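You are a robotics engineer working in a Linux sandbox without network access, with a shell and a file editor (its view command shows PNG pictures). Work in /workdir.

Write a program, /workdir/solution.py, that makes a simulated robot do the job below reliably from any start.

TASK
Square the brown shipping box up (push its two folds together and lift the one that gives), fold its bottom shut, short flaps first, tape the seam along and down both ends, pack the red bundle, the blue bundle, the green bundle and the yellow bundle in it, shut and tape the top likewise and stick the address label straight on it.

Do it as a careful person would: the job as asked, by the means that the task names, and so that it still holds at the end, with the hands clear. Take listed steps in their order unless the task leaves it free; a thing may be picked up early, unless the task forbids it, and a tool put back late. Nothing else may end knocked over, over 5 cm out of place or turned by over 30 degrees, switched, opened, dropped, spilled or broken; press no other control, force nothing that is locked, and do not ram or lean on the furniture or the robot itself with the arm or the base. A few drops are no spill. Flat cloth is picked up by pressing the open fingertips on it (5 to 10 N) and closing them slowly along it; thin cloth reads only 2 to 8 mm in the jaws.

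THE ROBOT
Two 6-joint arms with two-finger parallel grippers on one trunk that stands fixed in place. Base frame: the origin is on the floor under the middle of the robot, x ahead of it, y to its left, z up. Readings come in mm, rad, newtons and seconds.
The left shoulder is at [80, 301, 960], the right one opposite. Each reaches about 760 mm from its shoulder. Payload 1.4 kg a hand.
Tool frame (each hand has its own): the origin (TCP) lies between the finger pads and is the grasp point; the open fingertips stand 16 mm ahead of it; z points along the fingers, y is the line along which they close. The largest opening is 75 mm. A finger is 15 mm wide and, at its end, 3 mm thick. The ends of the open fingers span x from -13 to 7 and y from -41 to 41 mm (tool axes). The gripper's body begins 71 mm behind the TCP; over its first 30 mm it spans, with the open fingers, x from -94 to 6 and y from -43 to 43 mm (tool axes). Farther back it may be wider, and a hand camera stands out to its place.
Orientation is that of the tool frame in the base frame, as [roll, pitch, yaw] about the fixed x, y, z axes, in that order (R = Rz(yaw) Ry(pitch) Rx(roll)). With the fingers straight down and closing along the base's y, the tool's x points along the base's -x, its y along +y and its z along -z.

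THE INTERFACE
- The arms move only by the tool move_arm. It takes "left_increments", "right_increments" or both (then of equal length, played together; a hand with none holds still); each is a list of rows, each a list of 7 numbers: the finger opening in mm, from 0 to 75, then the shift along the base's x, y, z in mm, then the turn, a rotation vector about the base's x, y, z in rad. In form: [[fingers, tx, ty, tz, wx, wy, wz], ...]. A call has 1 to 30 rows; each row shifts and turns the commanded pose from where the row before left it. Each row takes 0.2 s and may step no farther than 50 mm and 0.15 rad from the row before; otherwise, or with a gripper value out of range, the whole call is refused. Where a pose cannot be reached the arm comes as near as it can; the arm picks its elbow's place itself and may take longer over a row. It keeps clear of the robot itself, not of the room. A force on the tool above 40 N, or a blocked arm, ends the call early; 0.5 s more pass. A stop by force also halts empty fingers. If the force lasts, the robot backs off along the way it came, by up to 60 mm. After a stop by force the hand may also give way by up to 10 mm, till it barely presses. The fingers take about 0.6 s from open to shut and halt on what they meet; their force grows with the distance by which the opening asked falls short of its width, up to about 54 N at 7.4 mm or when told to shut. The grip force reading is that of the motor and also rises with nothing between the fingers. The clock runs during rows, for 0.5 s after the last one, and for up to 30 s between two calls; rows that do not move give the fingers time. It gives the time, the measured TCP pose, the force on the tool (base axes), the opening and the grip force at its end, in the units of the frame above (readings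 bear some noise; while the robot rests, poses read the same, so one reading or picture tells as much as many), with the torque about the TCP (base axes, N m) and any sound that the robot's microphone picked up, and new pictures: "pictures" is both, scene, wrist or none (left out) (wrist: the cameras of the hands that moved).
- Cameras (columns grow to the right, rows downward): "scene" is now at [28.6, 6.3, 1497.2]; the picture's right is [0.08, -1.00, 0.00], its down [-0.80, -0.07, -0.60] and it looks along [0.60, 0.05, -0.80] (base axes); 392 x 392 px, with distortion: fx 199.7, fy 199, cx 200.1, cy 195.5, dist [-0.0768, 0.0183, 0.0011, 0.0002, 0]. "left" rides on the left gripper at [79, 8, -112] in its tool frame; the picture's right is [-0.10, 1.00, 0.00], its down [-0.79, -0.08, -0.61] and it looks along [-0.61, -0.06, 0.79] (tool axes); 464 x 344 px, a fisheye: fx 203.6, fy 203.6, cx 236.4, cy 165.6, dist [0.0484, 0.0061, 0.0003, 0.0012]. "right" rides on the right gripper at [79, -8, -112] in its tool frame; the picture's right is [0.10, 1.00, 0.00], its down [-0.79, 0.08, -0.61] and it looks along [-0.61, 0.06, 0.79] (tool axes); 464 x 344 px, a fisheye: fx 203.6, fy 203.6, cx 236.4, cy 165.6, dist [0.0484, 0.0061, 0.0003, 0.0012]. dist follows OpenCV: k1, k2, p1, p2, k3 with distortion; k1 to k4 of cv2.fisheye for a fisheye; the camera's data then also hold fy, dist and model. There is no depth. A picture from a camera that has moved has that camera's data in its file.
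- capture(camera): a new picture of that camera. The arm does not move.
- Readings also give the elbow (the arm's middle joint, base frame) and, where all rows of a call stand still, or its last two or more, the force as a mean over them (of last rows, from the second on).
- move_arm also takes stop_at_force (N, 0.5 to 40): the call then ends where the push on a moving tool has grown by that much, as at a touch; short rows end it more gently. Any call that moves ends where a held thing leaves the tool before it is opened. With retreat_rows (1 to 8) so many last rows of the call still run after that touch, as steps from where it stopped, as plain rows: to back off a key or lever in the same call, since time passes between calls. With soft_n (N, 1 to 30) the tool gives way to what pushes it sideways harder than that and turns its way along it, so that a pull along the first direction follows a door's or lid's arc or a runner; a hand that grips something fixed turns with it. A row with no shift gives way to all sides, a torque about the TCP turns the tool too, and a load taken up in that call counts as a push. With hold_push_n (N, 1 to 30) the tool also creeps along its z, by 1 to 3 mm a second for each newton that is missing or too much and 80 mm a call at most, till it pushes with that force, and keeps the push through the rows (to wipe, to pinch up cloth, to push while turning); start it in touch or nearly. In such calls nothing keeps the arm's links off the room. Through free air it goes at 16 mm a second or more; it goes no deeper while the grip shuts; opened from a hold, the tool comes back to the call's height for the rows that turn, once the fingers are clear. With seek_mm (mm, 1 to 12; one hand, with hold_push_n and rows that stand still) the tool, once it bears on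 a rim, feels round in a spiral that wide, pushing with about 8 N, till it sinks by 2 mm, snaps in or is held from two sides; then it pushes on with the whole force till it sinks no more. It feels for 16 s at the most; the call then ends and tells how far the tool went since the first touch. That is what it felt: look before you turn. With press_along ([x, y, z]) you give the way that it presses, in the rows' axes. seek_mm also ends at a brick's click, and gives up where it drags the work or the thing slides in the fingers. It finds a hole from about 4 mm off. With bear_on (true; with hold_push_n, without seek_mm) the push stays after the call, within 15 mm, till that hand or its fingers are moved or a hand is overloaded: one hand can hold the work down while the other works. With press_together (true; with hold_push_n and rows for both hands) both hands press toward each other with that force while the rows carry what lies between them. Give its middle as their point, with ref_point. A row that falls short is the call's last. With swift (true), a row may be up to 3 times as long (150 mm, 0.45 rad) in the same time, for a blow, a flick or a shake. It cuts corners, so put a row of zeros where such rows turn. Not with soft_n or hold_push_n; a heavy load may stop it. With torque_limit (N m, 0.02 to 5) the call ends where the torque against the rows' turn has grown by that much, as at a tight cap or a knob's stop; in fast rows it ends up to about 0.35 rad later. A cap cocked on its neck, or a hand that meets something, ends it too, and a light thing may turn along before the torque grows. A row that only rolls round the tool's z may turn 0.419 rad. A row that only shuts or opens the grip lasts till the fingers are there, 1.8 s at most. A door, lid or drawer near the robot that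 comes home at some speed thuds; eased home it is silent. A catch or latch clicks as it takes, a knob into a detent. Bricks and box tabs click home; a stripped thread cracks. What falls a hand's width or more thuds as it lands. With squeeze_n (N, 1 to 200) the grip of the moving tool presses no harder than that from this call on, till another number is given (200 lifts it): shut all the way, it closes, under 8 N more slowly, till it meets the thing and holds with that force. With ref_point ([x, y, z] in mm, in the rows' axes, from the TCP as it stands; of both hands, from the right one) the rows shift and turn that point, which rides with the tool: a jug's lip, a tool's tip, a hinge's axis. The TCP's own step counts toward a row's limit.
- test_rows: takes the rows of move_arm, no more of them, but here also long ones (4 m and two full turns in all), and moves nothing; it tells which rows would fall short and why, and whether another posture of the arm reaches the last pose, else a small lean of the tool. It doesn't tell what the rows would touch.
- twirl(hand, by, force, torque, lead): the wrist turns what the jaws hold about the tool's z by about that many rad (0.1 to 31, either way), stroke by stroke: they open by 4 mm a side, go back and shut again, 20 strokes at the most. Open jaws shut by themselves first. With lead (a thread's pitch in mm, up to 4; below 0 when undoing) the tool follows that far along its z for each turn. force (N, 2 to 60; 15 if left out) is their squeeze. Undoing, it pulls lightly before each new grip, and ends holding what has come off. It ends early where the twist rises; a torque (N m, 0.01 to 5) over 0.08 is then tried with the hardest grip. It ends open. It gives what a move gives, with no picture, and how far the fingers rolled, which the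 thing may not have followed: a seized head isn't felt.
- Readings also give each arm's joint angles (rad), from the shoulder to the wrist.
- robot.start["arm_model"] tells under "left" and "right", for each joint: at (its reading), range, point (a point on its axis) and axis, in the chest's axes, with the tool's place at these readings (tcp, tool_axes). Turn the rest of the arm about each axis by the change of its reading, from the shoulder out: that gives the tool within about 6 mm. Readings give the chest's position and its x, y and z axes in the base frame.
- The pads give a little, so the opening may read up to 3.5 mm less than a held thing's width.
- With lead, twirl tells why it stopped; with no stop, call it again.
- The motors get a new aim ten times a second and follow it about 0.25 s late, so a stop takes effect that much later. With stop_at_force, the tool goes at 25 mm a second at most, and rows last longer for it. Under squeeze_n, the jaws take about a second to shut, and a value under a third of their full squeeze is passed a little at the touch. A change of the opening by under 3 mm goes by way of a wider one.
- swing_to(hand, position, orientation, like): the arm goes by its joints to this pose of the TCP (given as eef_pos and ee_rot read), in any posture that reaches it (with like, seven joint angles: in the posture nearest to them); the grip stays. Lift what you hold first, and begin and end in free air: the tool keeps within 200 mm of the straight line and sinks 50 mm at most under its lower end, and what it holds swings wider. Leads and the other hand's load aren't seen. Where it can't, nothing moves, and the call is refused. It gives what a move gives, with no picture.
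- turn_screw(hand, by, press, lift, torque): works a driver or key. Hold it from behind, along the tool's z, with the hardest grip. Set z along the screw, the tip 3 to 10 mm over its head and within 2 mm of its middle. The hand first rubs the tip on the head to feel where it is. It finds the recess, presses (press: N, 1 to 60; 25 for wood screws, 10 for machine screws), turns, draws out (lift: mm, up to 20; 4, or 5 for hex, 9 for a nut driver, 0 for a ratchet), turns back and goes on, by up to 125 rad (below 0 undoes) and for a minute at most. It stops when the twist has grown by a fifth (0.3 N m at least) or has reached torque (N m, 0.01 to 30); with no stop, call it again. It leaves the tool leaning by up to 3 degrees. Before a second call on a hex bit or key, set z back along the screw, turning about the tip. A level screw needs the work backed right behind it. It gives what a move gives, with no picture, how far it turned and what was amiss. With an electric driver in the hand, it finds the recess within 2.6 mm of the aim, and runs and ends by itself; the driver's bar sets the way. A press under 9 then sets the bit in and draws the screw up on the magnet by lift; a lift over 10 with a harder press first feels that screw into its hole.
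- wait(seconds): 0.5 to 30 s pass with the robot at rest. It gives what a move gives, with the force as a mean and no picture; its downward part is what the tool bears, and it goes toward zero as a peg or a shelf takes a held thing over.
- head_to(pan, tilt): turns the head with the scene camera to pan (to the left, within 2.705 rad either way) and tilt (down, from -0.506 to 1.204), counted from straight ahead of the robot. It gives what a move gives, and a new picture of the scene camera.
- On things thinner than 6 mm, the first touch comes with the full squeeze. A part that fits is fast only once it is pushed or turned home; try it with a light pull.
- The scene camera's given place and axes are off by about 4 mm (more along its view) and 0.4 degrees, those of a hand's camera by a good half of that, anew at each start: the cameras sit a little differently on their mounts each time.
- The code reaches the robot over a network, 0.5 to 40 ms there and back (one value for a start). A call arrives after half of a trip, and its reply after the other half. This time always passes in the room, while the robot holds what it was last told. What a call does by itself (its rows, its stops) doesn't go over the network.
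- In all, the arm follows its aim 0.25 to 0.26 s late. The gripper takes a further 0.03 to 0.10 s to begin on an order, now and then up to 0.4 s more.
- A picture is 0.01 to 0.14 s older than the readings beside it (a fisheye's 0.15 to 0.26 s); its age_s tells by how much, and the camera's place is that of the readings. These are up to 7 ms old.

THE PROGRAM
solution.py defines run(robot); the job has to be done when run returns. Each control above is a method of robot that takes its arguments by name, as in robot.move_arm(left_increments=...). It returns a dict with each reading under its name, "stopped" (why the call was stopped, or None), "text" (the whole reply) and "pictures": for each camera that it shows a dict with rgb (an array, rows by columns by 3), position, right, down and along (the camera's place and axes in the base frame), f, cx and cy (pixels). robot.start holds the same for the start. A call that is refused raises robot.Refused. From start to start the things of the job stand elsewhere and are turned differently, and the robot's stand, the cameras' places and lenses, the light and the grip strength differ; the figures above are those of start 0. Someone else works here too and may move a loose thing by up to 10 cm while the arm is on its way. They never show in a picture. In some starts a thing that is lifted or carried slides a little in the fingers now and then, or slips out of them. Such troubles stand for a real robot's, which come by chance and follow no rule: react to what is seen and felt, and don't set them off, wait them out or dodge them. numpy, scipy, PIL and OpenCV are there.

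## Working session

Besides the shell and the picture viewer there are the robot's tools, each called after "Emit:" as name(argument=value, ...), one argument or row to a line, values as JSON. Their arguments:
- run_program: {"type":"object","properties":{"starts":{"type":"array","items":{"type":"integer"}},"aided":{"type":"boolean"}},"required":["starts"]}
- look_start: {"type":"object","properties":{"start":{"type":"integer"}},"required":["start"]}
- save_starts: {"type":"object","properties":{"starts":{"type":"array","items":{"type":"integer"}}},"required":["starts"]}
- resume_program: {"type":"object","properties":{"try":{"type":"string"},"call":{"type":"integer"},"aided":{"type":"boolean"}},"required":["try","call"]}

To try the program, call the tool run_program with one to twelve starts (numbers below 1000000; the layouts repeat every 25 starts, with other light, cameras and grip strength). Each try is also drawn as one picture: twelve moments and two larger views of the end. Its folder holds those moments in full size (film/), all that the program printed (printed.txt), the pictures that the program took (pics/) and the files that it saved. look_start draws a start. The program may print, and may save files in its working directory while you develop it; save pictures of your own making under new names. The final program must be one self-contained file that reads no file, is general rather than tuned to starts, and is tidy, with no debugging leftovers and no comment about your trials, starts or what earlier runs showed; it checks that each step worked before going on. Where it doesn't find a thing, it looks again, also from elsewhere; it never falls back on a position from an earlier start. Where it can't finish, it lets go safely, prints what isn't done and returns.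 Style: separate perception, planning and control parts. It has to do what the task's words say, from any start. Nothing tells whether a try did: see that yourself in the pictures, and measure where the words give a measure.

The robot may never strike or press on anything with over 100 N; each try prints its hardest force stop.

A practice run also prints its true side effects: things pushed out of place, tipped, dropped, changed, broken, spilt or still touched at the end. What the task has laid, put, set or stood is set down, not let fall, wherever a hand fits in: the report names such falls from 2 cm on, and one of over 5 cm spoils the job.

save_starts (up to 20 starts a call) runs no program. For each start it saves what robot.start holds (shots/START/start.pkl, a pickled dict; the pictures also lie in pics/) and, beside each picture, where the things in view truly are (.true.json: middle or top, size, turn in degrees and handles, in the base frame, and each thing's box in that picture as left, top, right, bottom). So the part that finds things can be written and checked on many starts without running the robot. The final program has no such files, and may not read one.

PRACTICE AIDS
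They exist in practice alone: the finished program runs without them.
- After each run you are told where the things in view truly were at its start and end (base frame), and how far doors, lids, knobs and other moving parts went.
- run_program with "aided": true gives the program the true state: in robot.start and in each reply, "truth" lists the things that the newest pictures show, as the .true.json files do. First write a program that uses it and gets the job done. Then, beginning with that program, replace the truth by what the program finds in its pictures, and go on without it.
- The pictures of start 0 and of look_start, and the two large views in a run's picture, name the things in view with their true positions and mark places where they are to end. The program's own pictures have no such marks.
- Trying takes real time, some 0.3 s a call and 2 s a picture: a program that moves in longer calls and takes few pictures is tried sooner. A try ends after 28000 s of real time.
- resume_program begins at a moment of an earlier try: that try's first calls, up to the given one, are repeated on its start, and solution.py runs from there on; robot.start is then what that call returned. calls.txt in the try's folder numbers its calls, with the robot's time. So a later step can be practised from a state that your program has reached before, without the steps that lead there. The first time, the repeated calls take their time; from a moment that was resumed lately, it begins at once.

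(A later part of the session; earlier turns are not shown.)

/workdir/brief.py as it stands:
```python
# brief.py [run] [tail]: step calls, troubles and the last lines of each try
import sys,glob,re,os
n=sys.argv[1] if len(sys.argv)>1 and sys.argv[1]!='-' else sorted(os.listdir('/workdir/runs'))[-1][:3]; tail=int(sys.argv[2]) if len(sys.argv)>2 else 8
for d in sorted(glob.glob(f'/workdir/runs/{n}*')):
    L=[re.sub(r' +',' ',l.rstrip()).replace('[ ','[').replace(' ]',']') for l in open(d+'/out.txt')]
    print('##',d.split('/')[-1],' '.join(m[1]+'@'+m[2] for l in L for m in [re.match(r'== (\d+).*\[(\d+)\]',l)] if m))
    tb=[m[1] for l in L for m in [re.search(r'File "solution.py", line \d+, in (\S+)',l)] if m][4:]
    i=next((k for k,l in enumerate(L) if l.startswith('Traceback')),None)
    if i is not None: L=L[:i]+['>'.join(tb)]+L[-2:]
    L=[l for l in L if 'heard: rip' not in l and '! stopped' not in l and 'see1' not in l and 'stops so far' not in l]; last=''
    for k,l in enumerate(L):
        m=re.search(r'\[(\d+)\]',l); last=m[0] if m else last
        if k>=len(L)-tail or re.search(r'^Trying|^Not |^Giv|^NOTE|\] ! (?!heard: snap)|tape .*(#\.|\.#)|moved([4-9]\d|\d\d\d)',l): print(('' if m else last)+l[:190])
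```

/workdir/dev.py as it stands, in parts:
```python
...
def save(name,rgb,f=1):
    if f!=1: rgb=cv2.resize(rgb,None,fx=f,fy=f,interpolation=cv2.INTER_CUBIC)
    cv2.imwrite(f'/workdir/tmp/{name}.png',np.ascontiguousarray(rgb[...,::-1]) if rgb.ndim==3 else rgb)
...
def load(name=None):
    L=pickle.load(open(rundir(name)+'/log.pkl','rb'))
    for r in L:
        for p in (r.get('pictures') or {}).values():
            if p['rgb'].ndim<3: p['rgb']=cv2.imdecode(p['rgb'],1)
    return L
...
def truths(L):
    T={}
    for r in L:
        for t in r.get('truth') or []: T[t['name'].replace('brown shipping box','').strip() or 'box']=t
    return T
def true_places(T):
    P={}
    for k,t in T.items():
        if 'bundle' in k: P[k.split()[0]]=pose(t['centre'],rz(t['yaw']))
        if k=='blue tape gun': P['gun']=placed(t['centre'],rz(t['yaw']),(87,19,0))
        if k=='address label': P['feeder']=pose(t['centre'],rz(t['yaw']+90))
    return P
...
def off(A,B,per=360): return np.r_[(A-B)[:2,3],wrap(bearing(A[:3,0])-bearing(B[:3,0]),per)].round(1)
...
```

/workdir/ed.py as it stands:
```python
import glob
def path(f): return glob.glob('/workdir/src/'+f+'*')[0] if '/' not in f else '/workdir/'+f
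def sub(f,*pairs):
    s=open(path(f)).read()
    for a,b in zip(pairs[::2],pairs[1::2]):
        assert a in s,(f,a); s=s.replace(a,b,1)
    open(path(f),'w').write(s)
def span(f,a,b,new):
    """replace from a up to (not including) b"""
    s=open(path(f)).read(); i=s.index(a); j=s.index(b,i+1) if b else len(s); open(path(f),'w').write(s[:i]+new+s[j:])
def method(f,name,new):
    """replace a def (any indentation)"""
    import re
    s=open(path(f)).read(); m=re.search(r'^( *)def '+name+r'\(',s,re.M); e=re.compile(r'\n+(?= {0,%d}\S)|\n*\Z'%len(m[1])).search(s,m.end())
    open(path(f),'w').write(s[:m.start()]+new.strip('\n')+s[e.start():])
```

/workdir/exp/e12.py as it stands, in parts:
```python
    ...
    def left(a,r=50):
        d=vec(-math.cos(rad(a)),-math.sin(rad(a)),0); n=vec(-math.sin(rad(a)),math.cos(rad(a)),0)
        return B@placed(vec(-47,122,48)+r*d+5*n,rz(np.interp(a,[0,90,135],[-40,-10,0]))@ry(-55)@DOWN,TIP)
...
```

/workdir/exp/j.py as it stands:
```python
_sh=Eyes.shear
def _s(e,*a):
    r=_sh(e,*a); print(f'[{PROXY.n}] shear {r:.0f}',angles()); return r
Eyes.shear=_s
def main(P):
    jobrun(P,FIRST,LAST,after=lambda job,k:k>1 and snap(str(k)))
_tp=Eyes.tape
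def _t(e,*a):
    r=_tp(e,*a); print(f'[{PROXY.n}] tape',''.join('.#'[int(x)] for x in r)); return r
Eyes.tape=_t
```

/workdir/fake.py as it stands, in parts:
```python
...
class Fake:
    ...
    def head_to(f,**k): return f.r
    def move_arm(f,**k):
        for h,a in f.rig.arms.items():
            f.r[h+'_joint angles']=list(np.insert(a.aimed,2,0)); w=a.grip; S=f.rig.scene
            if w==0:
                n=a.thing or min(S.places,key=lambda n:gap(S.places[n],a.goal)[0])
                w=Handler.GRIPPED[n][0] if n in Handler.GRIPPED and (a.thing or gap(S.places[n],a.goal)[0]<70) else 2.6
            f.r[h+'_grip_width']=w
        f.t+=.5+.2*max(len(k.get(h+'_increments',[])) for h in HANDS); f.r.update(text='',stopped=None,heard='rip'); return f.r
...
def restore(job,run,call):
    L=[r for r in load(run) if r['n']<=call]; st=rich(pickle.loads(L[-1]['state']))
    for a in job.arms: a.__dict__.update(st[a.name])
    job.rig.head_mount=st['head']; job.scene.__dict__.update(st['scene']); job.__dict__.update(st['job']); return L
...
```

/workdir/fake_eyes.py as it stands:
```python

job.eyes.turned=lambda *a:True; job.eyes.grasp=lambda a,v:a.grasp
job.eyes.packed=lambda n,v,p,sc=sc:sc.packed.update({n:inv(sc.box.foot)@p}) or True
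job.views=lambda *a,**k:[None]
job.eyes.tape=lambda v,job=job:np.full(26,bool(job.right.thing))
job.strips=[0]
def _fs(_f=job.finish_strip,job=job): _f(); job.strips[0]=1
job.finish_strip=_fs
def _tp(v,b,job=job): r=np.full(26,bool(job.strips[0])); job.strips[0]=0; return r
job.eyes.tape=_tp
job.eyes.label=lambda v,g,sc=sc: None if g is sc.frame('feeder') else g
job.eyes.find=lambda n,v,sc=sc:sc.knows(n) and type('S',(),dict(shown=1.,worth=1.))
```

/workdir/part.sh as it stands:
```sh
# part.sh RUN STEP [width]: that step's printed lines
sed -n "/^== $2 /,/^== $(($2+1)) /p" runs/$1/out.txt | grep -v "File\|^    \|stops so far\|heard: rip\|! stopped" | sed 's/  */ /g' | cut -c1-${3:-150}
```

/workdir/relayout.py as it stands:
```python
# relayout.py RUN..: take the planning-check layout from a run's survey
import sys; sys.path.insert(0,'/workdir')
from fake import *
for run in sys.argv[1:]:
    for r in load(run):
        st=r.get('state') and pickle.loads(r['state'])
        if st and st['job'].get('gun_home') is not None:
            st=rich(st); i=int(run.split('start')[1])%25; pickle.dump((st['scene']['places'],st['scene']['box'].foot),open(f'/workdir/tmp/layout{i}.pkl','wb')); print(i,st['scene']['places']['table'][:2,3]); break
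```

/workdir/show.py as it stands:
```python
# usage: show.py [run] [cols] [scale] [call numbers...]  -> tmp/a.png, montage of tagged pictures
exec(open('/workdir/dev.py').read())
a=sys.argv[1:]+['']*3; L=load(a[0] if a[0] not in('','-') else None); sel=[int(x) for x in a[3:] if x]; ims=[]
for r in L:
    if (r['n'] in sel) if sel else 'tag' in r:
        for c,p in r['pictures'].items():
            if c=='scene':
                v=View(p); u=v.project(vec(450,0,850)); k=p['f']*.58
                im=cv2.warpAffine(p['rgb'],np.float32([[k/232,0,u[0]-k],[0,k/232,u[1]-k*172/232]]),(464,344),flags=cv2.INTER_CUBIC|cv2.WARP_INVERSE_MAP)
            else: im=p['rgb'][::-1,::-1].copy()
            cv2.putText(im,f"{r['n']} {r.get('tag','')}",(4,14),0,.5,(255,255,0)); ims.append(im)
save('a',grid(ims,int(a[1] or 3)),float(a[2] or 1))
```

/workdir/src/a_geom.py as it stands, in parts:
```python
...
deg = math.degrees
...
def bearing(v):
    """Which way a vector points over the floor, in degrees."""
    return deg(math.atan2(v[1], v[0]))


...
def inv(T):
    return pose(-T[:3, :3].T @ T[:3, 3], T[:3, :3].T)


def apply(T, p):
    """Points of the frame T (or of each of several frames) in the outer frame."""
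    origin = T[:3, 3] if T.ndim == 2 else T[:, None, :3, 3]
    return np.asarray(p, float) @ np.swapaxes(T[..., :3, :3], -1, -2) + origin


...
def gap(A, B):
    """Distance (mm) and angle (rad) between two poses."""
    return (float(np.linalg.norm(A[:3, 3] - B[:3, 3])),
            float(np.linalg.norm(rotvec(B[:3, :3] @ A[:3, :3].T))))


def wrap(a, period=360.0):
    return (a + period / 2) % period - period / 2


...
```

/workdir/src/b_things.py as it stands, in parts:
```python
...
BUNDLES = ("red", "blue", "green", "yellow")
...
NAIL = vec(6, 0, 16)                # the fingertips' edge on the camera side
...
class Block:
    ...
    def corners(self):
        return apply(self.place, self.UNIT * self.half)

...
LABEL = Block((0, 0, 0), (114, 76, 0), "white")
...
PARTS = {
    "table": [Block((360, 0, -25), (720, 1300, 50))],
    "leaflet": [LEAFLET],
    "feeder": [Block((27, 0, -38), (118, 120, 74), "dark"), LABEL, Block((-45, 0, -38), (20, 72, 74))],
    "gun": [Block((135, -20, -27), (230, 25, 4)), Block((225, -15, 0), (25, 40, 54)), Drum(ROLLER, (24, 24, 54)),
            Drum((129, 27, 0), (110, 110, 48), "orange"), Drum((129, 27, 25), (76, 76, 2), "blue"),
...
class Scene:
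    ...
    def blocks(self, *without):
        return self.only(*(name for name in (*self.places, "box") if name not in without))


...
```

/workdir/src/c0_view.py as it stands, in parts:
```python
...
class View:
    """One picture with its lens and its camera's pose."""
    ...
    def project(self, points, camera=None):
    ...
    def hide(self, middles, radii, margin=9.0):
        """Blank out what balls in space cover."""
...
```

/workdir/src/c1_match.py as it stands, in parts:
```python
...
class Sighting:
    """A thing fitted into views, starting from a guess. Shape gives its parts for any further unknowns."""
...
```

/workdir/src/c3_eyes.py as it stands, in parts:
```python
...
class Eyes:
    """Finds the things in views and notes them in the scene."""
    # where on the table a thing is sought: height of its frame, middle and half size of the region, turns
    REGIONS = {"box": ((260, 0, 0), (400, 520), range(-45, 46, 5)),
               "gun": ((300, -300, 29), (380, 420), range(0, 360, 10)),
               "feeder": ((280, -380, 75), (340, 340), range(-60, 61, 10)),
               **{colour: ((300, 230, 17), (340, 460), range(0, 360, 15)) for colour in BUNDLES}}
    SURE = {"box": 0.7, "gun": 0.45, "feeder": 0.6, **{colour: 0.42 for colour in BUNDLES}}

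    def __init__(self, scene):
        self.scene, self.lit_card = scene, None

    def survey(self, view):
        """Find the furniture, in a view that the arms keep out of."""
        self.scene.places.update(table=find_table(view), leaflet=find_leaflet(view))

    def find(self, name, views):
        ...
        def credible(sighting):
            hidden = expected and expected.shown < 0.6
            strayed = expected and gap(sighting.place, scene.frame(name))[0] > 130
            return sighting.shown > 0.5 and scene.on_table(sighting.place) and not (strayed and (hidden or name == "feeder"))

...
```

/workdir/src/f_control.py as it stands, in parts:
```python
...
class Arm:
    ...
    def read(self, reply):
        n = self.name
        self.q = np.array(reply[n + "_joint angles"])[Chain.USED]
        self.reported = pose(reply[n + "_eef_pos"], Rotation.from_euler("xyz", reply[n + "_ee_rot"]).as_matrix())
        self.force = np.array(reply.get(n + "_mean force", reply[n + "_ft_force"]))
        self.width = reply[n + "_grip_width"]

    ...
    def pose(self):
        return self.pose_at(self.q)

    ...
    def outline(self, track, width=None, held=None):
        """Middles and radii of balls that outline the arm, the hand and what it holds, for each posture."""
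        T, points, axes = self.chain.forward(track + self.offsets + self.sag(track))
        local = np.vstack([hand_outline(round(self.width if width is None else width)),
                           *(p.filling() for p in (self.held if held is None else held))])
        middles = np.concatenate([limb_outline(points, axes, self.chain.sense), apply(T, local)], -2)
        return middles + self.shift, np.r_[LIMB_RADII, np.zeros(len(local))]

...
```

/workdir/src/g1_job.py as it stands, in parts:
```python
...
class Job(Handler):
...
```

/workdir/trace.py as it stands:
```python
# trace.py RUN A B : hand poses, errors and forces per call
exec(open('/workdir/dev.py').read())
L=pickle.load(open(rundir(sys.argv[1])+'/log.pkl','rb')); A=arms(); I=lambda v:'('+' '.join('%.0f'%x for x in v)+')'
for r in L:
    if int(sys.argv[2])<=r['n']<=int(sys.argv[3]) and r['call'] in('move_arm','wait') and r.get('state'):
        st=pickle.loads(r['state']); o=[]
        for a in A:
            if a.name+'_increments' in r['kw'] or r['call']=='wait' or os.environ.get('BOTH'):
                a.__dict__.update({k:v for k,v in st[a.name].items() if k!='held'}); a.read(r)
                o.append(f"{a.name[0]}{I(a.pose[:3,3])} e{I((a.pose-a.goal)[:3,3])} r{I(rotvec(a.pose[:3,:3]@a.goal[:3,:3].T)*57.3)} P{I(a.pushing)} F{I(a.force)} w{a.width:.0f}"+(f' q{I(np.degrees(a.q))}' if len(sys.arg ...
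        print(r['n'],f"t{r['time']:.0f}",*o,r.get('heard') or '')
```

Emit:
run_program(
  starts=[1,3,11,12,13,14],
  aided=true,
)

```text
start 1: the program ran to its end; ended at 267 s after 162 calls; force stops 0; side effects: none; picture: runs/058_start1/film.png
truly, at the start (base frame, mm): red bundle middle [452.0, 400.0, 757.0], turned 2.0 degrees; brown shipping box inside top [454.0, 226.0, 828.0], turned -91.0 degrees; blue bundle middle [502.0, 543.0, 757.0], turned 126.0 degrees; green bundle middle [739.0, 366.0, 757.0], turned -144.0 degrees; yellow bundle middle [625.0, 480.0, 757.0], turned 85.0 degrees; address label middle [511.0, -349.0, 815.0], turned -108.0 degrees; brown shipping box back bottom flap middle [402.0, 57.0, 752.0], turned to 0.0 degrees (shut 90.0, open 0.0); brown shipping box back wall middle [496.0, 55.0, 752.0], turned to 178.0 degrees (shut 90.0, open 0.0); brown shipping box front bottom flap middle [404.0, 227.0, 742.0], turned to 0.0 degrees (shut 90.0, open 0.0); brown shipping box left bottom flap middle [409.0, 262.0, 749.0], turned to 0.0 degrees (shut 90.0, open 0.0); brown shipping box back top flap middle [590.0, 54.0, 752.0], turned to 0.0 degrees (shut 90.0, open 0.0); brown shipping box left wall middle [499.0, 260.0, 749.0], turned to 2.0 degrees (shut 90.0, open 0.0); blue tape gun middle [565.0, -145.0, 769.0], turned -6.0 degrees; brown shipping box left top flap middle [589.0, 259.0, 749.0], turned to 0.0 degrees (shut 90.0, open 0.0)
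truly, at the end (base frame, mm): brown shipping box middle [402.0, -8.0, 876.0], turned -25.0 degrees; red bundle middle [432.0, 656.0, 757.0], turned 14.0 degrees; blue bundle middle [502.0, 543.0, 757.0], turned 126.0 degrees; green bundle middle [739.0, 366.0, 757.0], turned -144.0 degrees; yellow bundle middle [625.0, 480.0, 757.0], turned 85.0 degrees; address label middle [511.0, -349.0, 815.0], turned -108.0 degrees
truly, parts that move: brown shipping box back bottom flap turns from 90 (shut) to 0 (open) degrees: 0 at the start, -1.4 to 90.3 on the way, 53 at the end; brown shipping box back wall turns from 90 (shut) to 0 (open) degrees: 178 at the start, 45 to 178 on the way, 92.3 at the end; brown shipping box front bottom flap turns from 90 (shut) to 0 (open) degrees: 0 at the start, -1.5 to 90.3 on the way, 51.7 at the end; brown shipping box left bottom flap turns from 90 (shut) to 0 (open) degrees: 0 at the start, 0 to 150.8 on the way, 90.2 at the end; brown shipping box back top flap turns from 90 (shut) to 0 (open) degrees: 0 at the start, 0 to 0.9 on the way, 0.4 at the end; brown shipping box left wall turns from 90 (shut) to 0 (open) degrees: 2 at the start, 2 to 135 on the way, 87.7 at the end; brown shipping box left top flap turns from 90 (shut) to 0 (open) degrees: 0 at the start, 0 to 0.3 on the way, 0.3 at the end; brown shipping box front top flap turns from 90 (shut) to 0 (open) degrees: 0 at the start, 0 to 1.1 on the way, 1.1 at the end

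start 3: the program ran to its end; ended at 250 s after 149 calls; force stops 0; side effects: none; picture: runs/058_start3/film.png
truly, at the start (base frame, mm): red bundle middle [430.0, 460.0, 757.0], turned -5.0 degrees; brown shipping box inside top [406.0, 252.0, 828.0], turned -81.0 degrees; blue bundle middle [467.0, 596.0, 757.0], turned -151.0 degrees; green bundle middle [678.0, 374.0, 757.0], turned -30.0 degrees; yellow bundle middle [655.0, 596.0, 757.0], turned 137.0 degrees; address label middle [406.0, -342.0, 815.0], turned -115.0 degrees; brown shipping box back bottom flap middle [384.0, 77.0, 752.0], turned to 0.0 degrees (shut 90.0, open 0.0); brown shipping box left bottom flap middle [355.0, 280.0, 749.0], turned to 0.0 degrees (shut 90.0, open 0.0); brown shipping box back wall middle [477.0, 92.0, 752.0], turned to 178.0 degrees (shut 90.0, open 0.0); brown shipping box front bottom flap middle [357.0, 244.0, 742.0], turned to 0.0 degrees (shut 90.0, open 0.0); brown shipping box left wall middle [444.0, 294.0, 749.0], turned to 2.0 degrees (shut 90.0, open 0.0); brown shipping box back top flap middle [569.0, 107.0, 752.0], turned to 0.0 degrees (shut 90.0, open 0.0); blue tape gun middle [524.0, -123.0, 769.0], turned 8.0 degrees; brown shipping box left top flap middle [533.0, 308.0, 749.0], turned to 0.0 degrees (shut 90.0, open 0.0)
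truly, at the end (base frame, mm): brown shipping box middle [394.0, -51.0, 876.0], turned -27.0 degrees; red bundle middle [430.0, 460.0, 757.0], turned -5.0 degrees; brown shipping box inside top [433.0, 27.0, 921.0], turned -27.0 degrees; blue bundle middle [467.0, 596.0, 757.0], turned -151.0 degrees; green bundle middle [678.0, 374.0, 757.0], turned -30.0 degrees; yellow bundle middle [655.0, 596.0, 757.0], turned 137.0 degrees; address label middle [406.0, -342.0, 815.0], turned -115.0 degrees; label feeder middle [429.0, -353.0, 777.0], turned -115.0 degrees; blue tape gun middle [541.0, -450.0, 769.0], turned 44.0 degrees
truly, parts that move: brown shipping box back bottom flap turns from 90 (shut) to 0 (open) degrees: 0 at the start, -1.5 to 90.3 on the way, 53 at the end; brown shipping box left bottom flap turns from 90 (shut) to 0 (open) degrees: 0 at the start, 0 to 148.9 on the way, 90.2 at the end; brown shipping box back wall turns from 90 (shut) to 0 (open) degrees: 178 at the start, 45 to 178 on the way, 92.3 at the end; brown shipping box front bottom flap turns from 90 (shut) to 0 (open) degrees: 0 at the start, -1.5 to 90.3 on the way, 51.8 at the end; brown shipping box left wall turns from 90 (shut) to 0 (open) degrees: 2 at the start, 2 to 135 on the way, 87.7 at the end; brown shipping box back top flap turns from 90 (shut) to 0 (open) degrees: 0 at the start, 0 to 2.1 on the way, 1.2 at the end; brown shipping box left top flap turns from 90 (shut) to 0 (open) degrees: 0 at the start, 0 to 1.3 on the way, 1.1 at the end; brown shipping box front top flap turns from 90 (shut) to 0 (open) degrees: 0 at the start, -0.4 to 0.7 on the way, 0.6 at the end

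start 11: the program ran to its end; ended at 287 s after 187 calls; force stops 0; side effects: none; picture: runs/058_start11/film.png
truly, at the start (base frame, mm): red bundle middle [451.0, 224.0, 757.0], turned -163.0 degrees; brown shipping box inside top [415.0, 10.0, 828.0], turned -90.0 degrees; blue bundle middle [369.0, 366.0, 757.0], turned 157.0 degrees; green bundle middle [608.0, 211.0, 757.0], turned -112.0 degrees; yellow bundle middle [552.0, 377.0, 757.0], turned 79.0 degrees; address label middle [435.0, -520.0, 815.0], turned -90.0 degrees; brown shipping box back bottom flap middle [366.0, -160.0, 752.0], turned to 0.0 degrees (shut 90.0, open 0.0); brown shipping box front bottom flap middle [366.0, 10.0, 742.0], turned to 0.0 degrees (shut 90.0, open 0.0); brown shipping box back wall middle [460.0, -160.0, 752.0], turned to 178.0 degrees (shut 90.0, open 0.0); brown shipping box left bottom flap middle [370.0, 45.0, 749.0], turned to 0.0 degrees (shut 90.0, open 0.0); brown shipping box left wall middle [460.0, 45.0, 749.0], turned to 2.0 degrees (shut 90.0, open 0.0); brown shipping box back top flap middle [554.0, -160.0, 752.0], turned to 0.0 degrees (shut 90.0, open 0.0); brown shipping box front top flap middle [554.0, 10.0, 742.0], turned to 0.0 degrees (shut 90.0, open 0.0); brown shipping box left top flap middle [550.0, 45.0, 749.0], turned to 0.0 degrees (shut 90.0, open 0.0); blue tape gun middle [474.0, -376.0, 769.0], turned 2.0 degrees
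truly, at the end (base frame, mm): brown shipping box middle [399.0, -64.0, 876.0], turned -27.0 degrees; red bundle middle [414.0, 467.0, 757.0], turned 176.0 degrees; brown shipping box inside top [438.0, 14.0, 921.0], turned -27.0 degrees; blue bundle middle [321.0, 384.0, 757.0], turned -162.0 degrees; green bundle middle [574.0, 265.0, 757.0], turned -159.0 degrees; yellow bundle middle [552.0, 377.0, 757.0], turned 79.0 degrees; address label middle [435.0, -520.0, 815.0], turned -90.0 degrees; label feeder middle [461.0, -520.0, 777.0], turned -90.0 degrees; blue tape gun middle [474.0, -376.0, 769.0], turned 2.0 degrees
truly, parts that move: brown shipping box back bottom flap turns from 90 (shut) to 0 (open) degrees: 0 at the start, -1.4 to 90.3 on the way, 53 at the end; brown shipping box front bottom flap turns from 90 (shut) to 0 (open) degrees: 0 at the start, -1.4 to 90.3 on the way, 51.7 at the end; brown shipping box back wall turns from 90 (shut) to 0 (open) degrees: 178 at the start, 45 to 178 on the way, 92.3 at the end; brown shipping box left bottom flap turns from 90 (shut) to 0 (open) degrees: 0 at the start, 0 to 149.9 on the way, 90.4 at the end; brown shipping box left wall turns from 90 (shut) to 0 (open) degrees: 2 at the start, 2 to 135 on the way, 87.7 at the end; brown shipping box back top flap turns from 90 (shut) to 0 (open) degrees: 0 at the start, -2 to 1.2 on the way, -0.8 at the end; brown shipping box front top flap turns from 90 (shut) to 0 (open) degrees: 0 at the start, 0 to 3.5 on the way, 1.7 at the end; brown shipping box left top flap turns from 90 (shut) to 0 (open) degrees: 0 at the start, 0 to 0.3 on the way, 0.2 at the end

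start 12: the program ran to its end; ended at 604 s after 375 calls; force stops 0; side effects: none; picture: runs/058_start12/film.png
truly, at the start (base frame, mm): brown shipping box middle [434.0, 64.0, 742.0], turned -64.0 degrees; red bundle middle [368.0, 257.0, 757.0], turned -5.0 degrees; brown shipping box inside top [394.0, 44.0, 828.0], turned -64.0 degrees; blue bundle middle [410.0, 424.0, 757.0], turned -144.0 degrees; green bundle middle [610.0, 252.0, 757.0], turned -4.0 degrees; yellow bundle middle [635.0, 395.0, 757.0], turned 177.0 degrees; address label middle [553.0, -482.0, 815.0], turned -97.0 degrees; brown shipping box front bottom flap middle [349.0, 22.0, 742.0], turned to 0.0 degrees (shut 90.0, open 0.0); brown shipping box left bottom flap middle [337.0, 56.0, 749.0], turned to 0.0 degrees (shut 90.0, open 0.0); brown shipping box back bottom flap middle [424.0, -130.0, 752.0], turned to 0.0 degrees (shut 90.0, open 0.0); brown shipping box left wall middle [418.0, 95.0, 749.0], turned to 2.0 degrees (shut 90.0, open 0.0); brown shipping box back wall middle [508.0, -89.0, 752.0], turned to 178.0 degrees (shut 90.0, open 0.0); brown shipping box left top flap middle [499.0, 135.0, 749.0], turned to 0.0 degrees (shut 90.0, open 0.0); brown shipping box front top flap middle [518.0, 105.0, 742.0], turned to 0.0 degrees (shut 90.0, open 0.0); brown shipping box back top flap middle [593.0, -48.0, 752.0], turned to 0.0 degrees (shut 90.0, open 0.0)
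truly, at the end (base frame, mm): brown shipping box middle [394.0, -58.0, 876.0], turned -28.0 degrees; red bundle middle [336.0, 488.0, 757.0], turned 33.0 degrees; blue bundle middle [487.0, 452.0, 757.0], turned -161.0 degrees; green bundle middle [612.0, 250.0, 757.0], turned -1.0 degrees; yellow bundle middle [635.0, 395.0, 757.0], turned 177.0 degrees; address label middle [553.0, -482.0, 815.0], turned -97.0 degrees
truly, parts that move: brown shipping box front bottom flap turns from 90 (shut) to 0 (open) degrees: 0 at the start, -1.4 to 90.3 on the way, 51.7 at the end; brown shipping box left bottom flap turns from 90 (shut) to 0 (open) degrees: 0 at the start, 0 to 150.9 on the way, 90.1 at the end; brown shipping box back bottom flap turns from 90 (shut) to 0 (open) degrees: 0 at the start, -1.5 to 90.3 on the way, 53 at the end; brown shipping box left wall turns from 90 (shut) to 0 (open) degrees: 2 at the start, 2 to 135 on the way, 87.7 at the end; brown shipping box back wall turns from 90 (shut) to 0 (open) degrees: 178 at the start, 45 to 178 on the way, 92.3 at the end; brown shipping box left top flap turns from 90 (shut) to 0 (open) degrees: 0 at the start, 0 to 0.7 on the way, 0.6 at the end; brown shipping box front top flap turns from 90 (shut) to 0 (open) degrees: 0 at the start, -0.5 to 1.7 on the way, 1.3 at the end; brown shipping box back top flap turns from 90 (shut) to 0 (open) degrees: 0 at the start, -0.2 to 1.3 on the way, 0.1 at the end

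start 13: the program ran to its end; ended at 350 s after 198 calls; force stops 1, the hardest at 40 N; side effects: none; picture: runs/058_start13/film.png
truly, at the start (base frame, mm): red bundle middle [352.0, 441.0, 757.0], turned -106.0 degrees; brown shipping box inside top [433.0, 191.0, 828.0], turned -86.0 degrees; blue bundle middle [434.0, 594.0, 757.0], turned 23.0 degrees; green bundle middle [673.0, 406.0, 757.0], turned -27.0 degrees; yellow bundle middle [629.0, 528.0, 757.0], turned 4.0 degrees; address label middle [398.0, -340.0, 815.0], turned -84.0 degrees; brown shipping box back bottom flap middle [397.0, 17.0, 752.0], turned to 0.0 degrees (shut 90.0, open 0.0); brown shipping box front bottom flap middle [384.0, 187.0, 742.0], turned to 0.0 degrees (shut 90.0, open 0.0); brown shipping box left bottom flap middle [385.0, 222.0, 749.0], turned to 0.0 degrees (shut 90.0, open 0.0); brown shipping box back wall middle [490.0, 24.0, 752.0], turned to 178.0 degrees (shut 90.0, open 0.0); brown shipping box left wall middle [475.0, 229.0, 749.0], turned to 2.0 degrees (shut 90.0, open 0.0); blue tape gun middle [462.0, -167.0, 769.0], turned -6.0 degrees; brown shipping box back top flap middle [584.0, 31.0, 752.0], turned to 0.0 degrees (shut 90.0, open 0.0); brown shipping box left top flap middle [565.0, 236.0, 749.0], turned to 0.0 degrees (shut 90.0, open 0.0); label feeder middle [424.0, -337.0, 777.0], turned -84.0 degrees
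truly, at the end (base frame, mm): brown shipping box middle [403.0, -62.0, 876.0], turned -27.0 degrees; red bundle middle [352.0, 441.0, 757.0], turned -106.0 degrees; brown shipping box inside top [442.0, 15.0, 921.0], turned -27.0 degrees; blue bundle middle [434.0, 594.0, 757.0], turned 23.0 degrees; green bundle middle [673.0, 406.0, 757.0], turned -27.0 degrees; yellow bundle middle [629.0, 528.0, 757.0], turned 4.0 degrees; address label middle [375.0, -376.0, 815.0], turned -96.0 degrees; label feeder middle [401.0, -378.0, 777.0], turned -96.0 degrees
truly, parts that move: brown shipping box back bottom flap turns from 90 (shut) to 0 (open) degrees: 0 at the start, -1.5 to 90.3 on the way, 53 at the end; brown shipping box front bottom flap turns from 90 (shut) to 0 (open) degrees: 0 at the start, -1.5 to 90.3 on the way, 51.7 at the end; brown shipping box left bottom flap turns from 90 (shut) to 0 (open) degrees: 0 at the start, -0.1 to 150.7 on the way, 90 at the end; brown shipping box back wall turns from 90 (shut) to 0 (open) degrees: 178 at the start, 45 to 178 on the way, 92.3 at the end; brown shipping box left wall turns from 90 (shut) to 0 (open) degrees: 2 at the start, 2 to 135 on the way, 87.7 at the end; brown shipping box back top flap turns from 90 (shut) to 0 (open) degrees: 0 at the start, 0 to 1.3 on the way, 1 at the end; brown shipping box left top flap turns from 90 (shut) to 0 (open) degrees: 0 at the start, 0 to 0.3 on the way, 0.2 at the end; brown shipping box front top flap turns from 90 (shut) to 0 (open) degrees: 0 at the start, 0 to 0.8 on the way, 0.7 at the end

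start 14: the program ran to its end; ended at 302 s after 179 calls; force stops 0; side effects: none; picture: runs/058_start14/film.png
truly, at the start (base frame, mm): red bundle middle [392.0, 443.0, 757.0], turned -12.0 degrees; brown shipping box inside top [471.0, 186.0, 828.0], turned -73.0 degrees; blue bundle middle [421.0, 597.0, 757.0], turned 101.0 degrees; green bundle middle [558.0, 465.0, 757.0], turned 7.0 degrees; yellow bundle middle [558.0, 618.0, 757.0], turned 168.0 degrees; address label middle [535.0, -362.0, 815.0], turned -70.0 degrees; brown shipping box back bottom flap middle [473.0, 9.0, 752.0], turned to 0.0 degrees (shut 90.0, open 0.0); brown shipping box front bottom flap middle [424.0, 172.0, 742.0], turned to 0.0 degrees (shut 90.0, open 0.0); brown shipping box left bottom flap middle [417.0, 206.0, 749.0], turned to 0.0 degrees (shut 90.0, open 0.0); brown shipping box back wall middle [563.0, 36.0, 752.0], turned to 178.0 degrees (shut 90.0, open 0.0); blue tape gun middle [523.0, -163.0, 769.0], turned 5.0 degrees; brown shipping box left wall middle [503.0, 233.0, 749.0], turned to 2.0 degrees (shut 90.0, open 0.0); brown shipping box back top flap middle [653.0, 64.0, 752.0], turned to 0.0 degrees (shut 90.0, open 0.0)
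truly, at the end (base frame, mm): brown shipping box middle [398.0, -64.0, 876.0], turned -28.0 degrees; red bundle middle [392.0, 443.0, 757.0], turned -12.0 degrees; brown shipping box inside top [438.0, 12.0, 921.0], turned -28.0 degrees; blue bundle middle [421.0, 597.0, 757.0], turned 101.0 degrees; green bundle middle [558.0, 465.0, 757.0], turned 7.0 degrees; yellow bundle middle [558.0, 618.0, 757.0], turned 168.0 degrees; address label middle [535.0, -362.0, 815.0], turned -70.0 degrees; blue tape gun middle [349.0, -406.0, 769.0], turned -79.0 degrees
truly, parts that move: brown shipping box back bottom flap turns from 90 (shut) to 0 (open) degrees: 0 at the start, -1.4 to 90.3 on the way, 53 at the end; brown shipping box front bottom flap turns from 90 (shut) to 0 (open) degrees: 0 at the start, -1.4 to 90.4 on the way, 51.8 at the end; brown shipping box left bottom flap turns from 90 (shut) to 0 (open) degrees: 0 at the start, 0 to 157.2 on the way, 95.4 at the end; brown shipping box back wall turns from 90 (shut) to 0 (open) degrees: 178 at the start, 45 to 178 on the way, 92.3 at the end; brown shipping box left wall turns from 90 (shut) to 0 (open) degrees: 2 at the start, 2 to 135 on the way, 87.7 at the end; brown shipping box back top flap turns from 90 (shut) to 0 (open) degrees: 0 at the start, -0.1 to 0.9 on the way, -0.1 at the end; brown shipping box left top flap turns from 90 (shut) to 0 (open) degrees: 0 at the start, 0 to 0.7 on the way, 0.6 at the end; brown shipping box front top flap turns from 90 (shut) to 0 (open) degrees: 0 at the start, -0.2 to 1.4 on the way, 1.3 at the end
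```

```bash
cd /workdir && python3 brief.py 058 5
```

```text
## 058_start1 0@0 1@31 2@86 3@108 4@122 5@159
[159] t=261.8 4: kbf=53 ktf=0 kw=92 box[402.0, -8.0, 876.0] yaw-25.0 tilt90 fbf=52 ftf=1 lbf=90 ltf=0 lw=88 rbf=91 rw=88
== 5 taping the bottom [159] t=262
[159]tape>seam>_t
[159]TypeError: Eyes.tape() takes 2 positional arguments but 3 were given
[159]END call 162 real 245 cpu 23
## 058_start11 0@0 1@30 2@88 3@110 4@144 5@184
[184] t=282.1 4: kbf=53 ktf=-1 kw=92 box[399.0, -64.0, 876.0] yaw-27.0 tilt90 fbf=52 ftf=2 lbf=90 lw=88 rbf=93 rw=88
== 5 taping the bottom [184] t=282
[184]tape>seam>_t
[184]TypeError: Eyes.tape() takes 2 positional arguments but 3 were given
[184]END call 187 real 269 cpu 31
## 058_start12 0@0 1@30 2@84 3@106 4@332 5@372
[372] t=599.5 4: kbf=53 ktf=0 kw=92 box[394.0, -58.0, 876.0] yaw-28.0 tilt90 fbf=52 ftf=1 lbf=90 ltf=1 lw=88 rbf=91 rtf=-0
== 5 taping the bottom [372] t=600
[372]tape>seam>_t
[372]TypeError: Eyes.tape() takes 2 positional arguments but 3 were given
[372]END call 375 real 548 cpu 144
## 058_start13 0@0 1@32 2@101 3@123 4@147 5@195
[46]Trying again: the robot stopped a move (stopped in row 8 (right hand): the arm was blocked; the commanded pose is now the measured one).
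[127]Trying again: the robot stopped a move (stopped in row 17 (right hand): the force on the tool passed its limit at 40 N (the readings are from after the stop); the commanded pose is now the m
[195] t=345.8 4: kbf=53 ktf=1 kw=92 box[403.0, -62.0, 876.0] yaw-27.0 tilt90 fbf=52 ftf=1 lbf=90 ltf=0 lw=88 rbf=91
== 5 taping the bottom [195] t=346
[195]tape>seam>_t
[195]TypeError: Eyes.tape() takes 2 positional arguments but 3 were given
[195]END call 198 real 331 cpu 56
## 058_start14 0@0 1@30 2@78 3@100 4@116 5@176
[116]Trying again: there is no room or reach to turn the box by a flap.
[176] t=297.3 4: kbf=53 ktf=-0 kw=92 box[398.0, -64.0, 876.0] yaw-28.0 tilt90 fbf=52 ftf=1 lbf=95 ltf=1 lw=88 rbf=92
== 5 taping the bottom [176] t=297
[176]tape>seam>_t
[176]TypeError: Eyes.tape() takes 2 positional arguments but 3 were given
[176]END call 179 real 273 cpu 28
## 058_start3 0@0 1@31 2@70 3@92 4@108 5@146
[146] t=245.3 4: kbf=53 ktf=1 kw=92 box[394.0, -51.0, 876.0] yaw-27.0 tilt90 fbf=52 ftf=1 lbf=90 lw=88 rbf=92 rw=88
== 5 taping the bottom [146] t=245
[146]tape>seam>_t
[146]TypeError: Eyes.tape() takes 2 positional arguments but 3 were given
[146]END call 149 real 230 cpu 24
```

```bash
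cd /workdir && sed -i 's/r=_tp(e,\*a)/r=_tp(*a)/' exp/j.py && python3 relayout.py 058_start{11,12,13,14} && sh part.sh 058_start13 1 130; sh part.sh 058_start13 3 130; sh part.sh 058_start12 3 | head -14; sh part.sh 058_start14 4 | head -12
```

```text
11 [ 253.91 -104.  ]
12 [259.52 -60.  ]
13 [253. 104.]
14 [255.16  96.  ]
== 1 making room [32] t=46
[33] see1 box [477 112] 4 moved1 
[40] see2 gun [ 366 -174] -6 moved3 err[-8 2 0] 
 [45] STOP stopped in row 13 (right hand): the arm was blocked; the commanded pose is now the measured one
 [46] STOP stopped in row 8 (right hand): the arm was blocked; the commanded pose is now the measured one
Trying again: the robot stopped a move (stopped in row 8 (right hand): the arm was blocked; the commanded pose is now the measured
 [53] STOP stopped in row 3 (right hand): the arm was blocked; the commanded pose is now the measured one
 [54] STOP stopped in row 8 (right hand): the arm was blocked; the commanded pose is now the measured one
[65] see1 box [477 114] 4 moved2 
[66] see1 gun [ 497 -319] -99 moved33 err[-8 6 2] 
[71] see2 gun [ 501 -322] -99 moved4 err[-4 3 2] 
[88] see1 gun [ 539 -445] 56 moved5 
[89] see1 box [477 114] 4 moved1 
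[91] see1 box [478 114] 4 moved1 
[101] see1 box [446 -9] -4 moved12 
== 2 squaring the box up [101] t=179
== 3 standing the box bottom up [123] t=220
[126] see1 box [464 87] -1 moved0 tilt0
 [127] STOP stopped in row 17 (right hand): the force on the tool passed its limit at 40 N (the readings are from after the stop);
Trying again: the robot stopped a move (stopped in row 17 (right hand): the force on the tool passed its limit at 40 N (the readin
[134] see1 box [464 87] -1 moved0 tilt0
[136] see1 box [464 88] -1 moved1 err[-3 5 0] lw89 tilt0
[147] t=261.7 3: kbf=0 ktf=0 kw=92 box[357.0, 9.0, 876.0] yaw-81.0 tilt90 fbf=0 ftf=0 lbf=0 ltf=0 lw=88 rbf=-0 rw=88
== 4 folding the bottom shut [147] t=262
== 3 standing the box bottom up [106] t=154
[114] see2 green [605 251] 175 moved2 err[-5 -2 -1] 
[125] see1 green [604 249] 175 moved43 err[-6 -4 -1] 
[131] see2 green [602 252] 173 moved3 err[-8 -1 -3] 
[142] see1 green [605 250] 174 moved42 err[-5 -4 -2] 
[148] see2 green [604 253] 176 moved4 err[-6 -1 0] 
[160] see1 green [604 250] 174 moved43 err[-6 -4 -2] 
[166] see2 green [603 253] 176 moved3 err[-7 -1 0] 
[178] see1 green [604 250] 175 moved43 err[-6 -4 -1] 
[184] see2 green [604 252] 175 moved2 err[-6 -2 -1] 
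[196] see1 green [605 249] 174 moved43 err[-6 -5 -2] 
[202] see2 green [606 252] 175 moved3 err[-5 -2 -1] 
[214] see1 green [605 250] 174 moved42 err[-6 -4 -2] 
[220] see2 green [606 252] 174 moved3 err[-5 -2 -2] 
== 4 folding the bottom shut [116] t=186
[117] see1 box [463 -3] -81 moved1 err[1 5 1] lw89 tilt90
[118] see1 box [463 -3] -80 moved1 err[1 5 2] lw89 tilt90
[120] see1 box [464 -3] -80 moved0 err[2 5 2] lw89 tilt90
[125] see1 box [475 -5] -89 moved11 err[3 5 0] lb93 lw88 rb106 tilt90
Trying again: there is no room or reach to turn the box by a flap.
[129] see1 box [475 -5] -88 moved0 tilt90
[130] see1 box [476 -5] -89 moved1 tilt90
[132] see1 box [476 -5] -88 moved0 err[3 6 1] lb93 lw88 rb93 tilt90
[141] see1 box [465 -5] -82 moved7 err[1 6 0] lb93 lw88 rb93 tilt90
[143] see1 box [465 -6] -82 moved1 err[2 5 0] lb93 lw88 rb93 tilt90
[148] see1 box [465 -6] -81 moved0 err[1 5 1] lb96 lw88 rb106 tilt90
```

View /workdir/runs/058_start13/film.png

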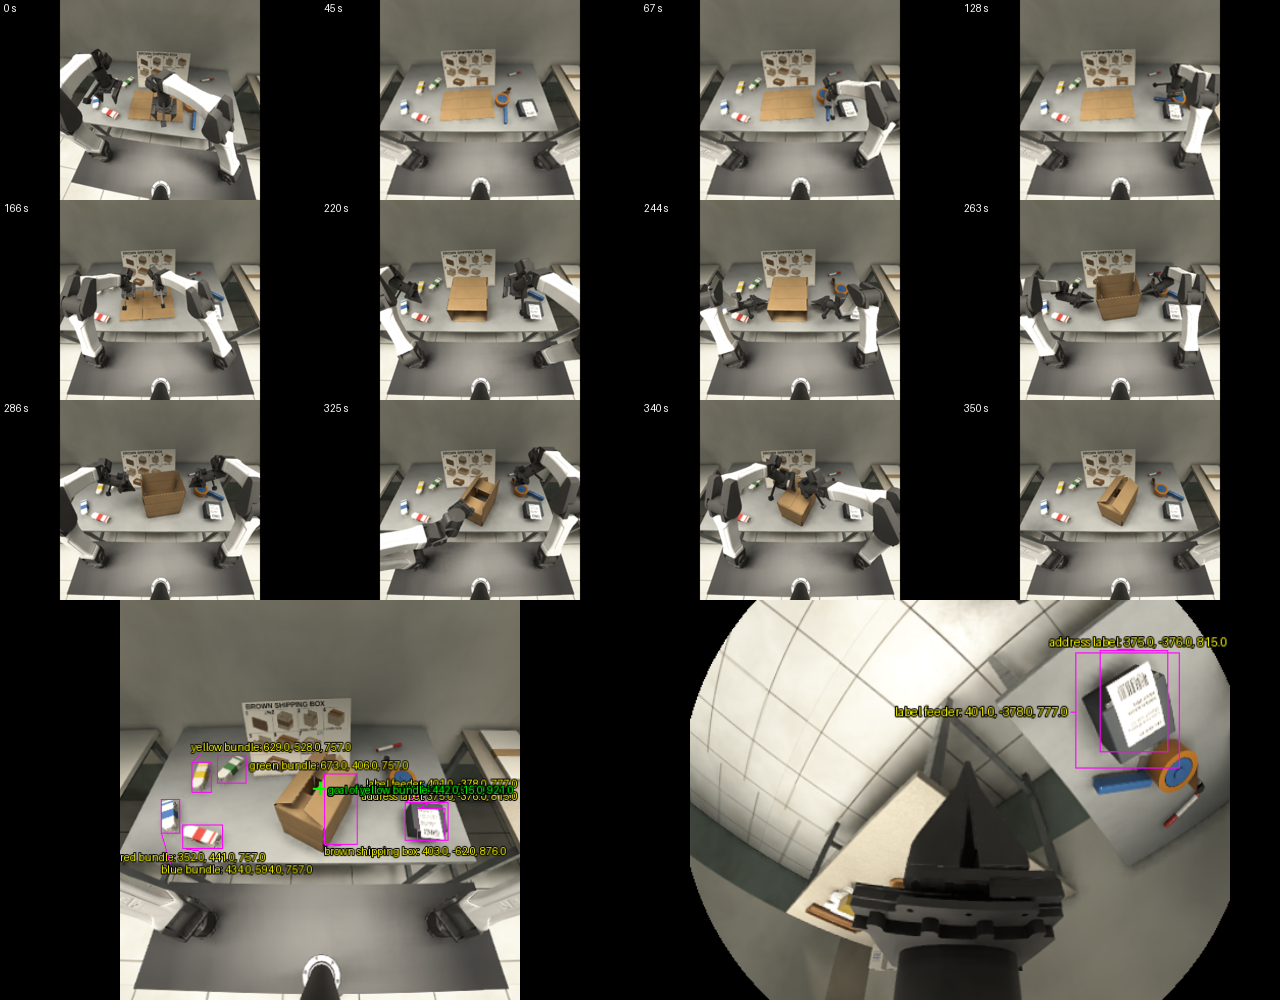

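```bash
cd /workdir && cat > /tmp/t.py <<'EOF'
import sys; sys.path.insert(0,'/workdir')
from fake import *
ims=[]
for run in sorted(glob.glob('/workdir/runs/05[78]*'))+glob.glob('/workdir/runs/052*')+glob.glob('/workdir/runs/055_start0'):
    run=run.split('/')[-1]; L=load(run); T=truths(L[:35])
    r=next(r for r in L if r.get('state') and pickle.loads(r['state'])['job'].get('gun_home') is not None)
    job=Job(Fake()); restore(job,run,r['n']); sc=job.scene
    v=View(r['pictures']['scene']); v.pose=v.nominal@job.rig.head_mount
    for a in job.arms: v.hide(*a.outline(a.q))
    t=true_places(T)['feeder']; s=Sighting([v],lambda:PARTS['feeder'],t,sc.blocks('feeder','table')); s2=Sighting([v],lambda:PARTS['feeder'],sc.places['feeder'],sc.blocks('feeder','table'))
    print(run,'err',off(sc.places['feeder'],t),'worth %.2f'%s2.worth,'| from truth',off(s.place,t),'%.2f %.2f'%(s.worth,s.shown))
    if run=='058_start13':
        im=v.rgb.copy()
        for p in v.project(apply(sc.places['feeder'],LABEL.corners())): cv2.circle(im,tuple(p.round().astype(int)),1,(255,0,0),-1)
        save('a',im[60:300,150:],3)
EOF
python3 /tmp/t.py
```

```text
057_start2 err [-3.6  1.9  1.5] worth 0.90 | from truth [-4.5  2.7  1.7] 0.90 1.00
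057_start3 err [-6.2 -4.6 -0.2] worth 0.90 | from truth [-6.4 -4.3  0.3] 0.90 1.00
057_start4 err [-3.8  1.   0.9] worth 0.90 | from truth [-3.4  0.6  0. ] 0.90 1.00
057_start6 err [-7.1 -0.8  2. ] worth 0.92 | from truth [-7. -1.  2.] 0.91 1.00
057_start8 err [ 1.9 -4.4  0.9] worth 0.93 | from truth [ 1.8 -4.4  0.9] 0.93 1.00
057_start9 err [-3.6 -1.7  0.5] worth 0.90 | from truth [-3.4 -2.7  0.6] 0.91 1.00
058_start1 err [1.1 3.2 3.2] worth 0.91 | from truth [0.7 4.  1.7] 0.91 1.00
058_start11 err [-7.6  2.8  1.6] worth 0.91 | from truth [-7.5  3.1  1.7] 0.91 1.00
058_start12 err [ 4.4 -2.2  2.1] worth 0.90 | from truth [ 4.8 -1.9  1.1] 0.90 1.00
058_start13 err [ 140.  -266.9   -6.9] worth 0.61 | from truth [-8.6  5.6  2. ] 0.90 1.00
058_start14 err [1.1 3.2 3.2] worth 0.91 | from truth [0.7 4.  1.7] 0.91 1.00
058_start3 err [-5.8 -5.6  0. ] worth 0.90 | from truth [-6.2 -5.1  0.9] 0.90 1.00
052_start5 err [-8.8 -2.9  1.5] worth 0.90 | from truth [-9.8 -2.8  0.9] 0.90 1.00
052_start7 err [-10.7   3.    1.3] worth 0.90 | from truth [-11.3   3.5   0.9] 0.90 1.00
052_start10 err [-3.4  1.   0.5] worth 0.92 | from truth [-3.6  0.1  0. ] 0.92 1.00
055_start0 err [-8.9  5.2  1.5] worth 0.90 | from truth [-8.   5.3  1.4] 0.90 1.00
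```

View /workdir/tmp/a.png

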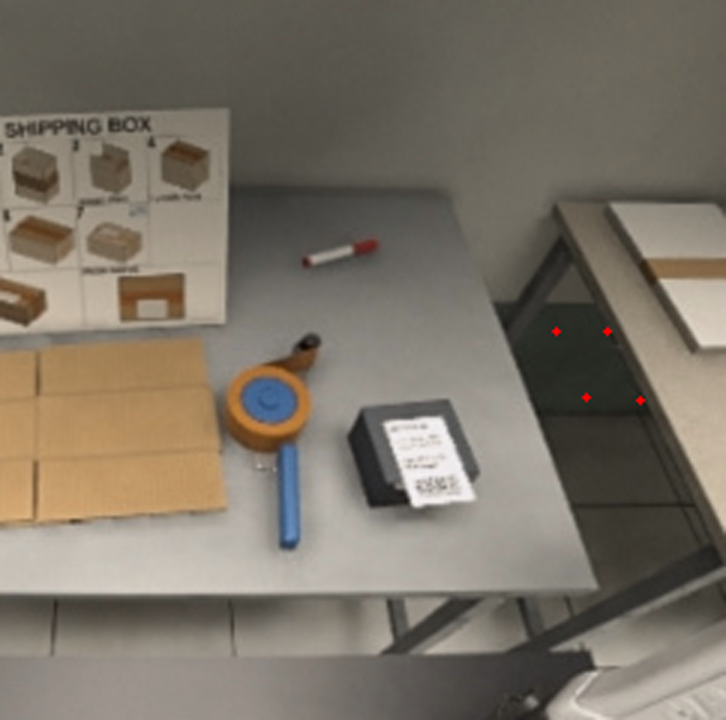

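```bash
cd /workdir && cat > /tmp/e.py <<'EOF'
exec(open('/workdir/ed.py').read())
sub('c3','((280, -380, 75), (340, 340),','((250, -370, 75), (300, 270),','"feeder": 0.6,','"feeder": 0.72,',
'not (strayed and (hidden or name == "feeder"))','not (strayed and hidden)')
EOF
python3 /tmp/e.py; python3 trace.py 058_start12 115 124; python3 show.py 058_start12 3 0.9 107 113 114; cat > /tmp/t.py <<'EOF'
import sys; sys.path.insert(0,'/workdir')
from fake import *
for run in sorted(glob.glob('/workdir/runs/05[3578]*')):
    run=run.split('/')[-1]; L=load(run); T={}; was=None; n=0
    for r in L:
        for t in r.get('truth') or []:
            if 'bundle' in t['name']:
                nm=t['name'].split()[0]
                if was and was[0]==nm and r['n']>was[1]+2: print(run,*was,'true move',np.subtract(t['centre'],T[nm]['centre'])[:2],wrap(t['yaw']-T[nm]['yaw'],180)); was=None
                T[nm]=t
        if r['call']=='move_arm' and not was and n<3:
            st=pickle.loads(r['state']); a=st['left']
            if np.allclose(a['push'],(0,0,-5)):
                job=Job(Fake()); restore(job,run,r['n']); G=job.left.goal; nm=min(BUNDLES,key=lambda b:gap(job.scene.places.get(b,pose()),G)[0]); F=job.scene.places[nm]
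                restore(job,run,r['n']+2); G2=job.left.goal; n+=1
                was=(nm,r['n'],'pitch',round(deg(math.acos(-G[2,2]))),'u',apply(inv(F)@G,NAIL)[0].round(),'askew',round(wrap(bearing(F[:3,0])-bearing(G[:3,2]),360)),'plan',(apply(G2,NAIL)-apply(G,NAIL))[:2].round(),round(wrap(bearing(G2[:3,2])-bearing(G[:3,2]),360)))
EOF
python3 /tmp/t.py
```

```text
115 t174 l(536 253 853) e(1 -5 2) r(-0 -0 -0) P(0 0 0) F(0 -1 1) w24 
116 t174 l(536 257 852) e(0 -1 1) r(-0 -0 -0) P(0 0 0) F(1 -1 1) w24 
117 t176 l(558 255 788) e(-2 -1 -1) r(-0 1 -0) P(0 0 0) F(-3 -1 1) w24 
118 t178 l(559 256 786) e(-1 -0 -2) r(-0 1 0) P(0 0 -5) F(-2 0 5) w24 
119 t178 l(559 257 786) e(-1 1 -2) r(-0 0 0) P(0 1 -5) F(-2 -1 6) w24 
120 t180 l(540 307 759) e(-24 12 -30) r(1 7 2) P(0 1 -5) F(-2 -0 1) w24 
121 t181 l(540 302 759) e(-24 6 -30) r(0 7 1) P(0 0 -5) F(-2 -0 1) w24 
122 t182 l(554 300 770) e(-10 5 -18) r(0 3 0) P(0 0 0) F(-1 -1 -1) w24 
123 t184 l(543 300 853) e(4 2 3) r(0 -1 0) P(0 0 0) F(3 -0 -2) w24 
124 t187 l(202 564 1001) e(2 4 0) r(1 -0 0) P(0 0 0) F(-0 0 -2) w24 
053_start0 green 339 pitch 45 u 0.0 askew -92 plan [-169.   15.] -50 true move [0. 0.] 0.0
053_start0 yellow 342 pitch 45 u -69.0 askew -156 plan [-12.  17.] 0 true move [0. 0.] 0.0
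053_start0 green 355 pitch 30 u 0.0 askew -128 plan [ 4. 40.] -50 true move [0. 0.] 0.0
057_start3 yellow 394 pitch 45 u 0.0 askew -69 plan [-91. -79.] 50 true move [-1.  0.] 0.0
057_start3 yellow 397 pitch 45 u -13.0 askew -119 plan [ -5. -21.] 0 true move [0. 0.] 0.0
057_start9 red 290 pitch 45 u -0.0 askew -73 plan [-118.   20.] -50 true move [-1.  0.] 0.0
057_start9 red 293 pitch 45 u -35.0 askew -23 plan [-11.  18.] 0 true move [0. 0.] 0.0
057_start9 red 312 pitch 30 u -35.0 askew -119 plan [-17.  -1.] -50 true move [-1.  0.] 0.0
058_start11 green 65 pitch 30 u -0.0 askew 76 plan [-37.  16.] -50 true move [0. 0.] 0.0
058_start11 green 68 pitch 30 u 0.0 askew 126 plan [-8. 13.] 0 true move [0. 0.] 0.0
058_start12 green 118 pitch 55 u 35.0 askew 180 plan [ 4. 40.] 0 true move [0. 0.] 0.0
058_start12 green 121 pitch 55 u 35.0 askew 180 plan [-24.   2.] 0 true move [0. 0.] 0.0
058_start12 green 135 pitch 55 u 35.0 askew 178 plan [ 4. 40.] 0 true move [0. 0.] 0.0
```

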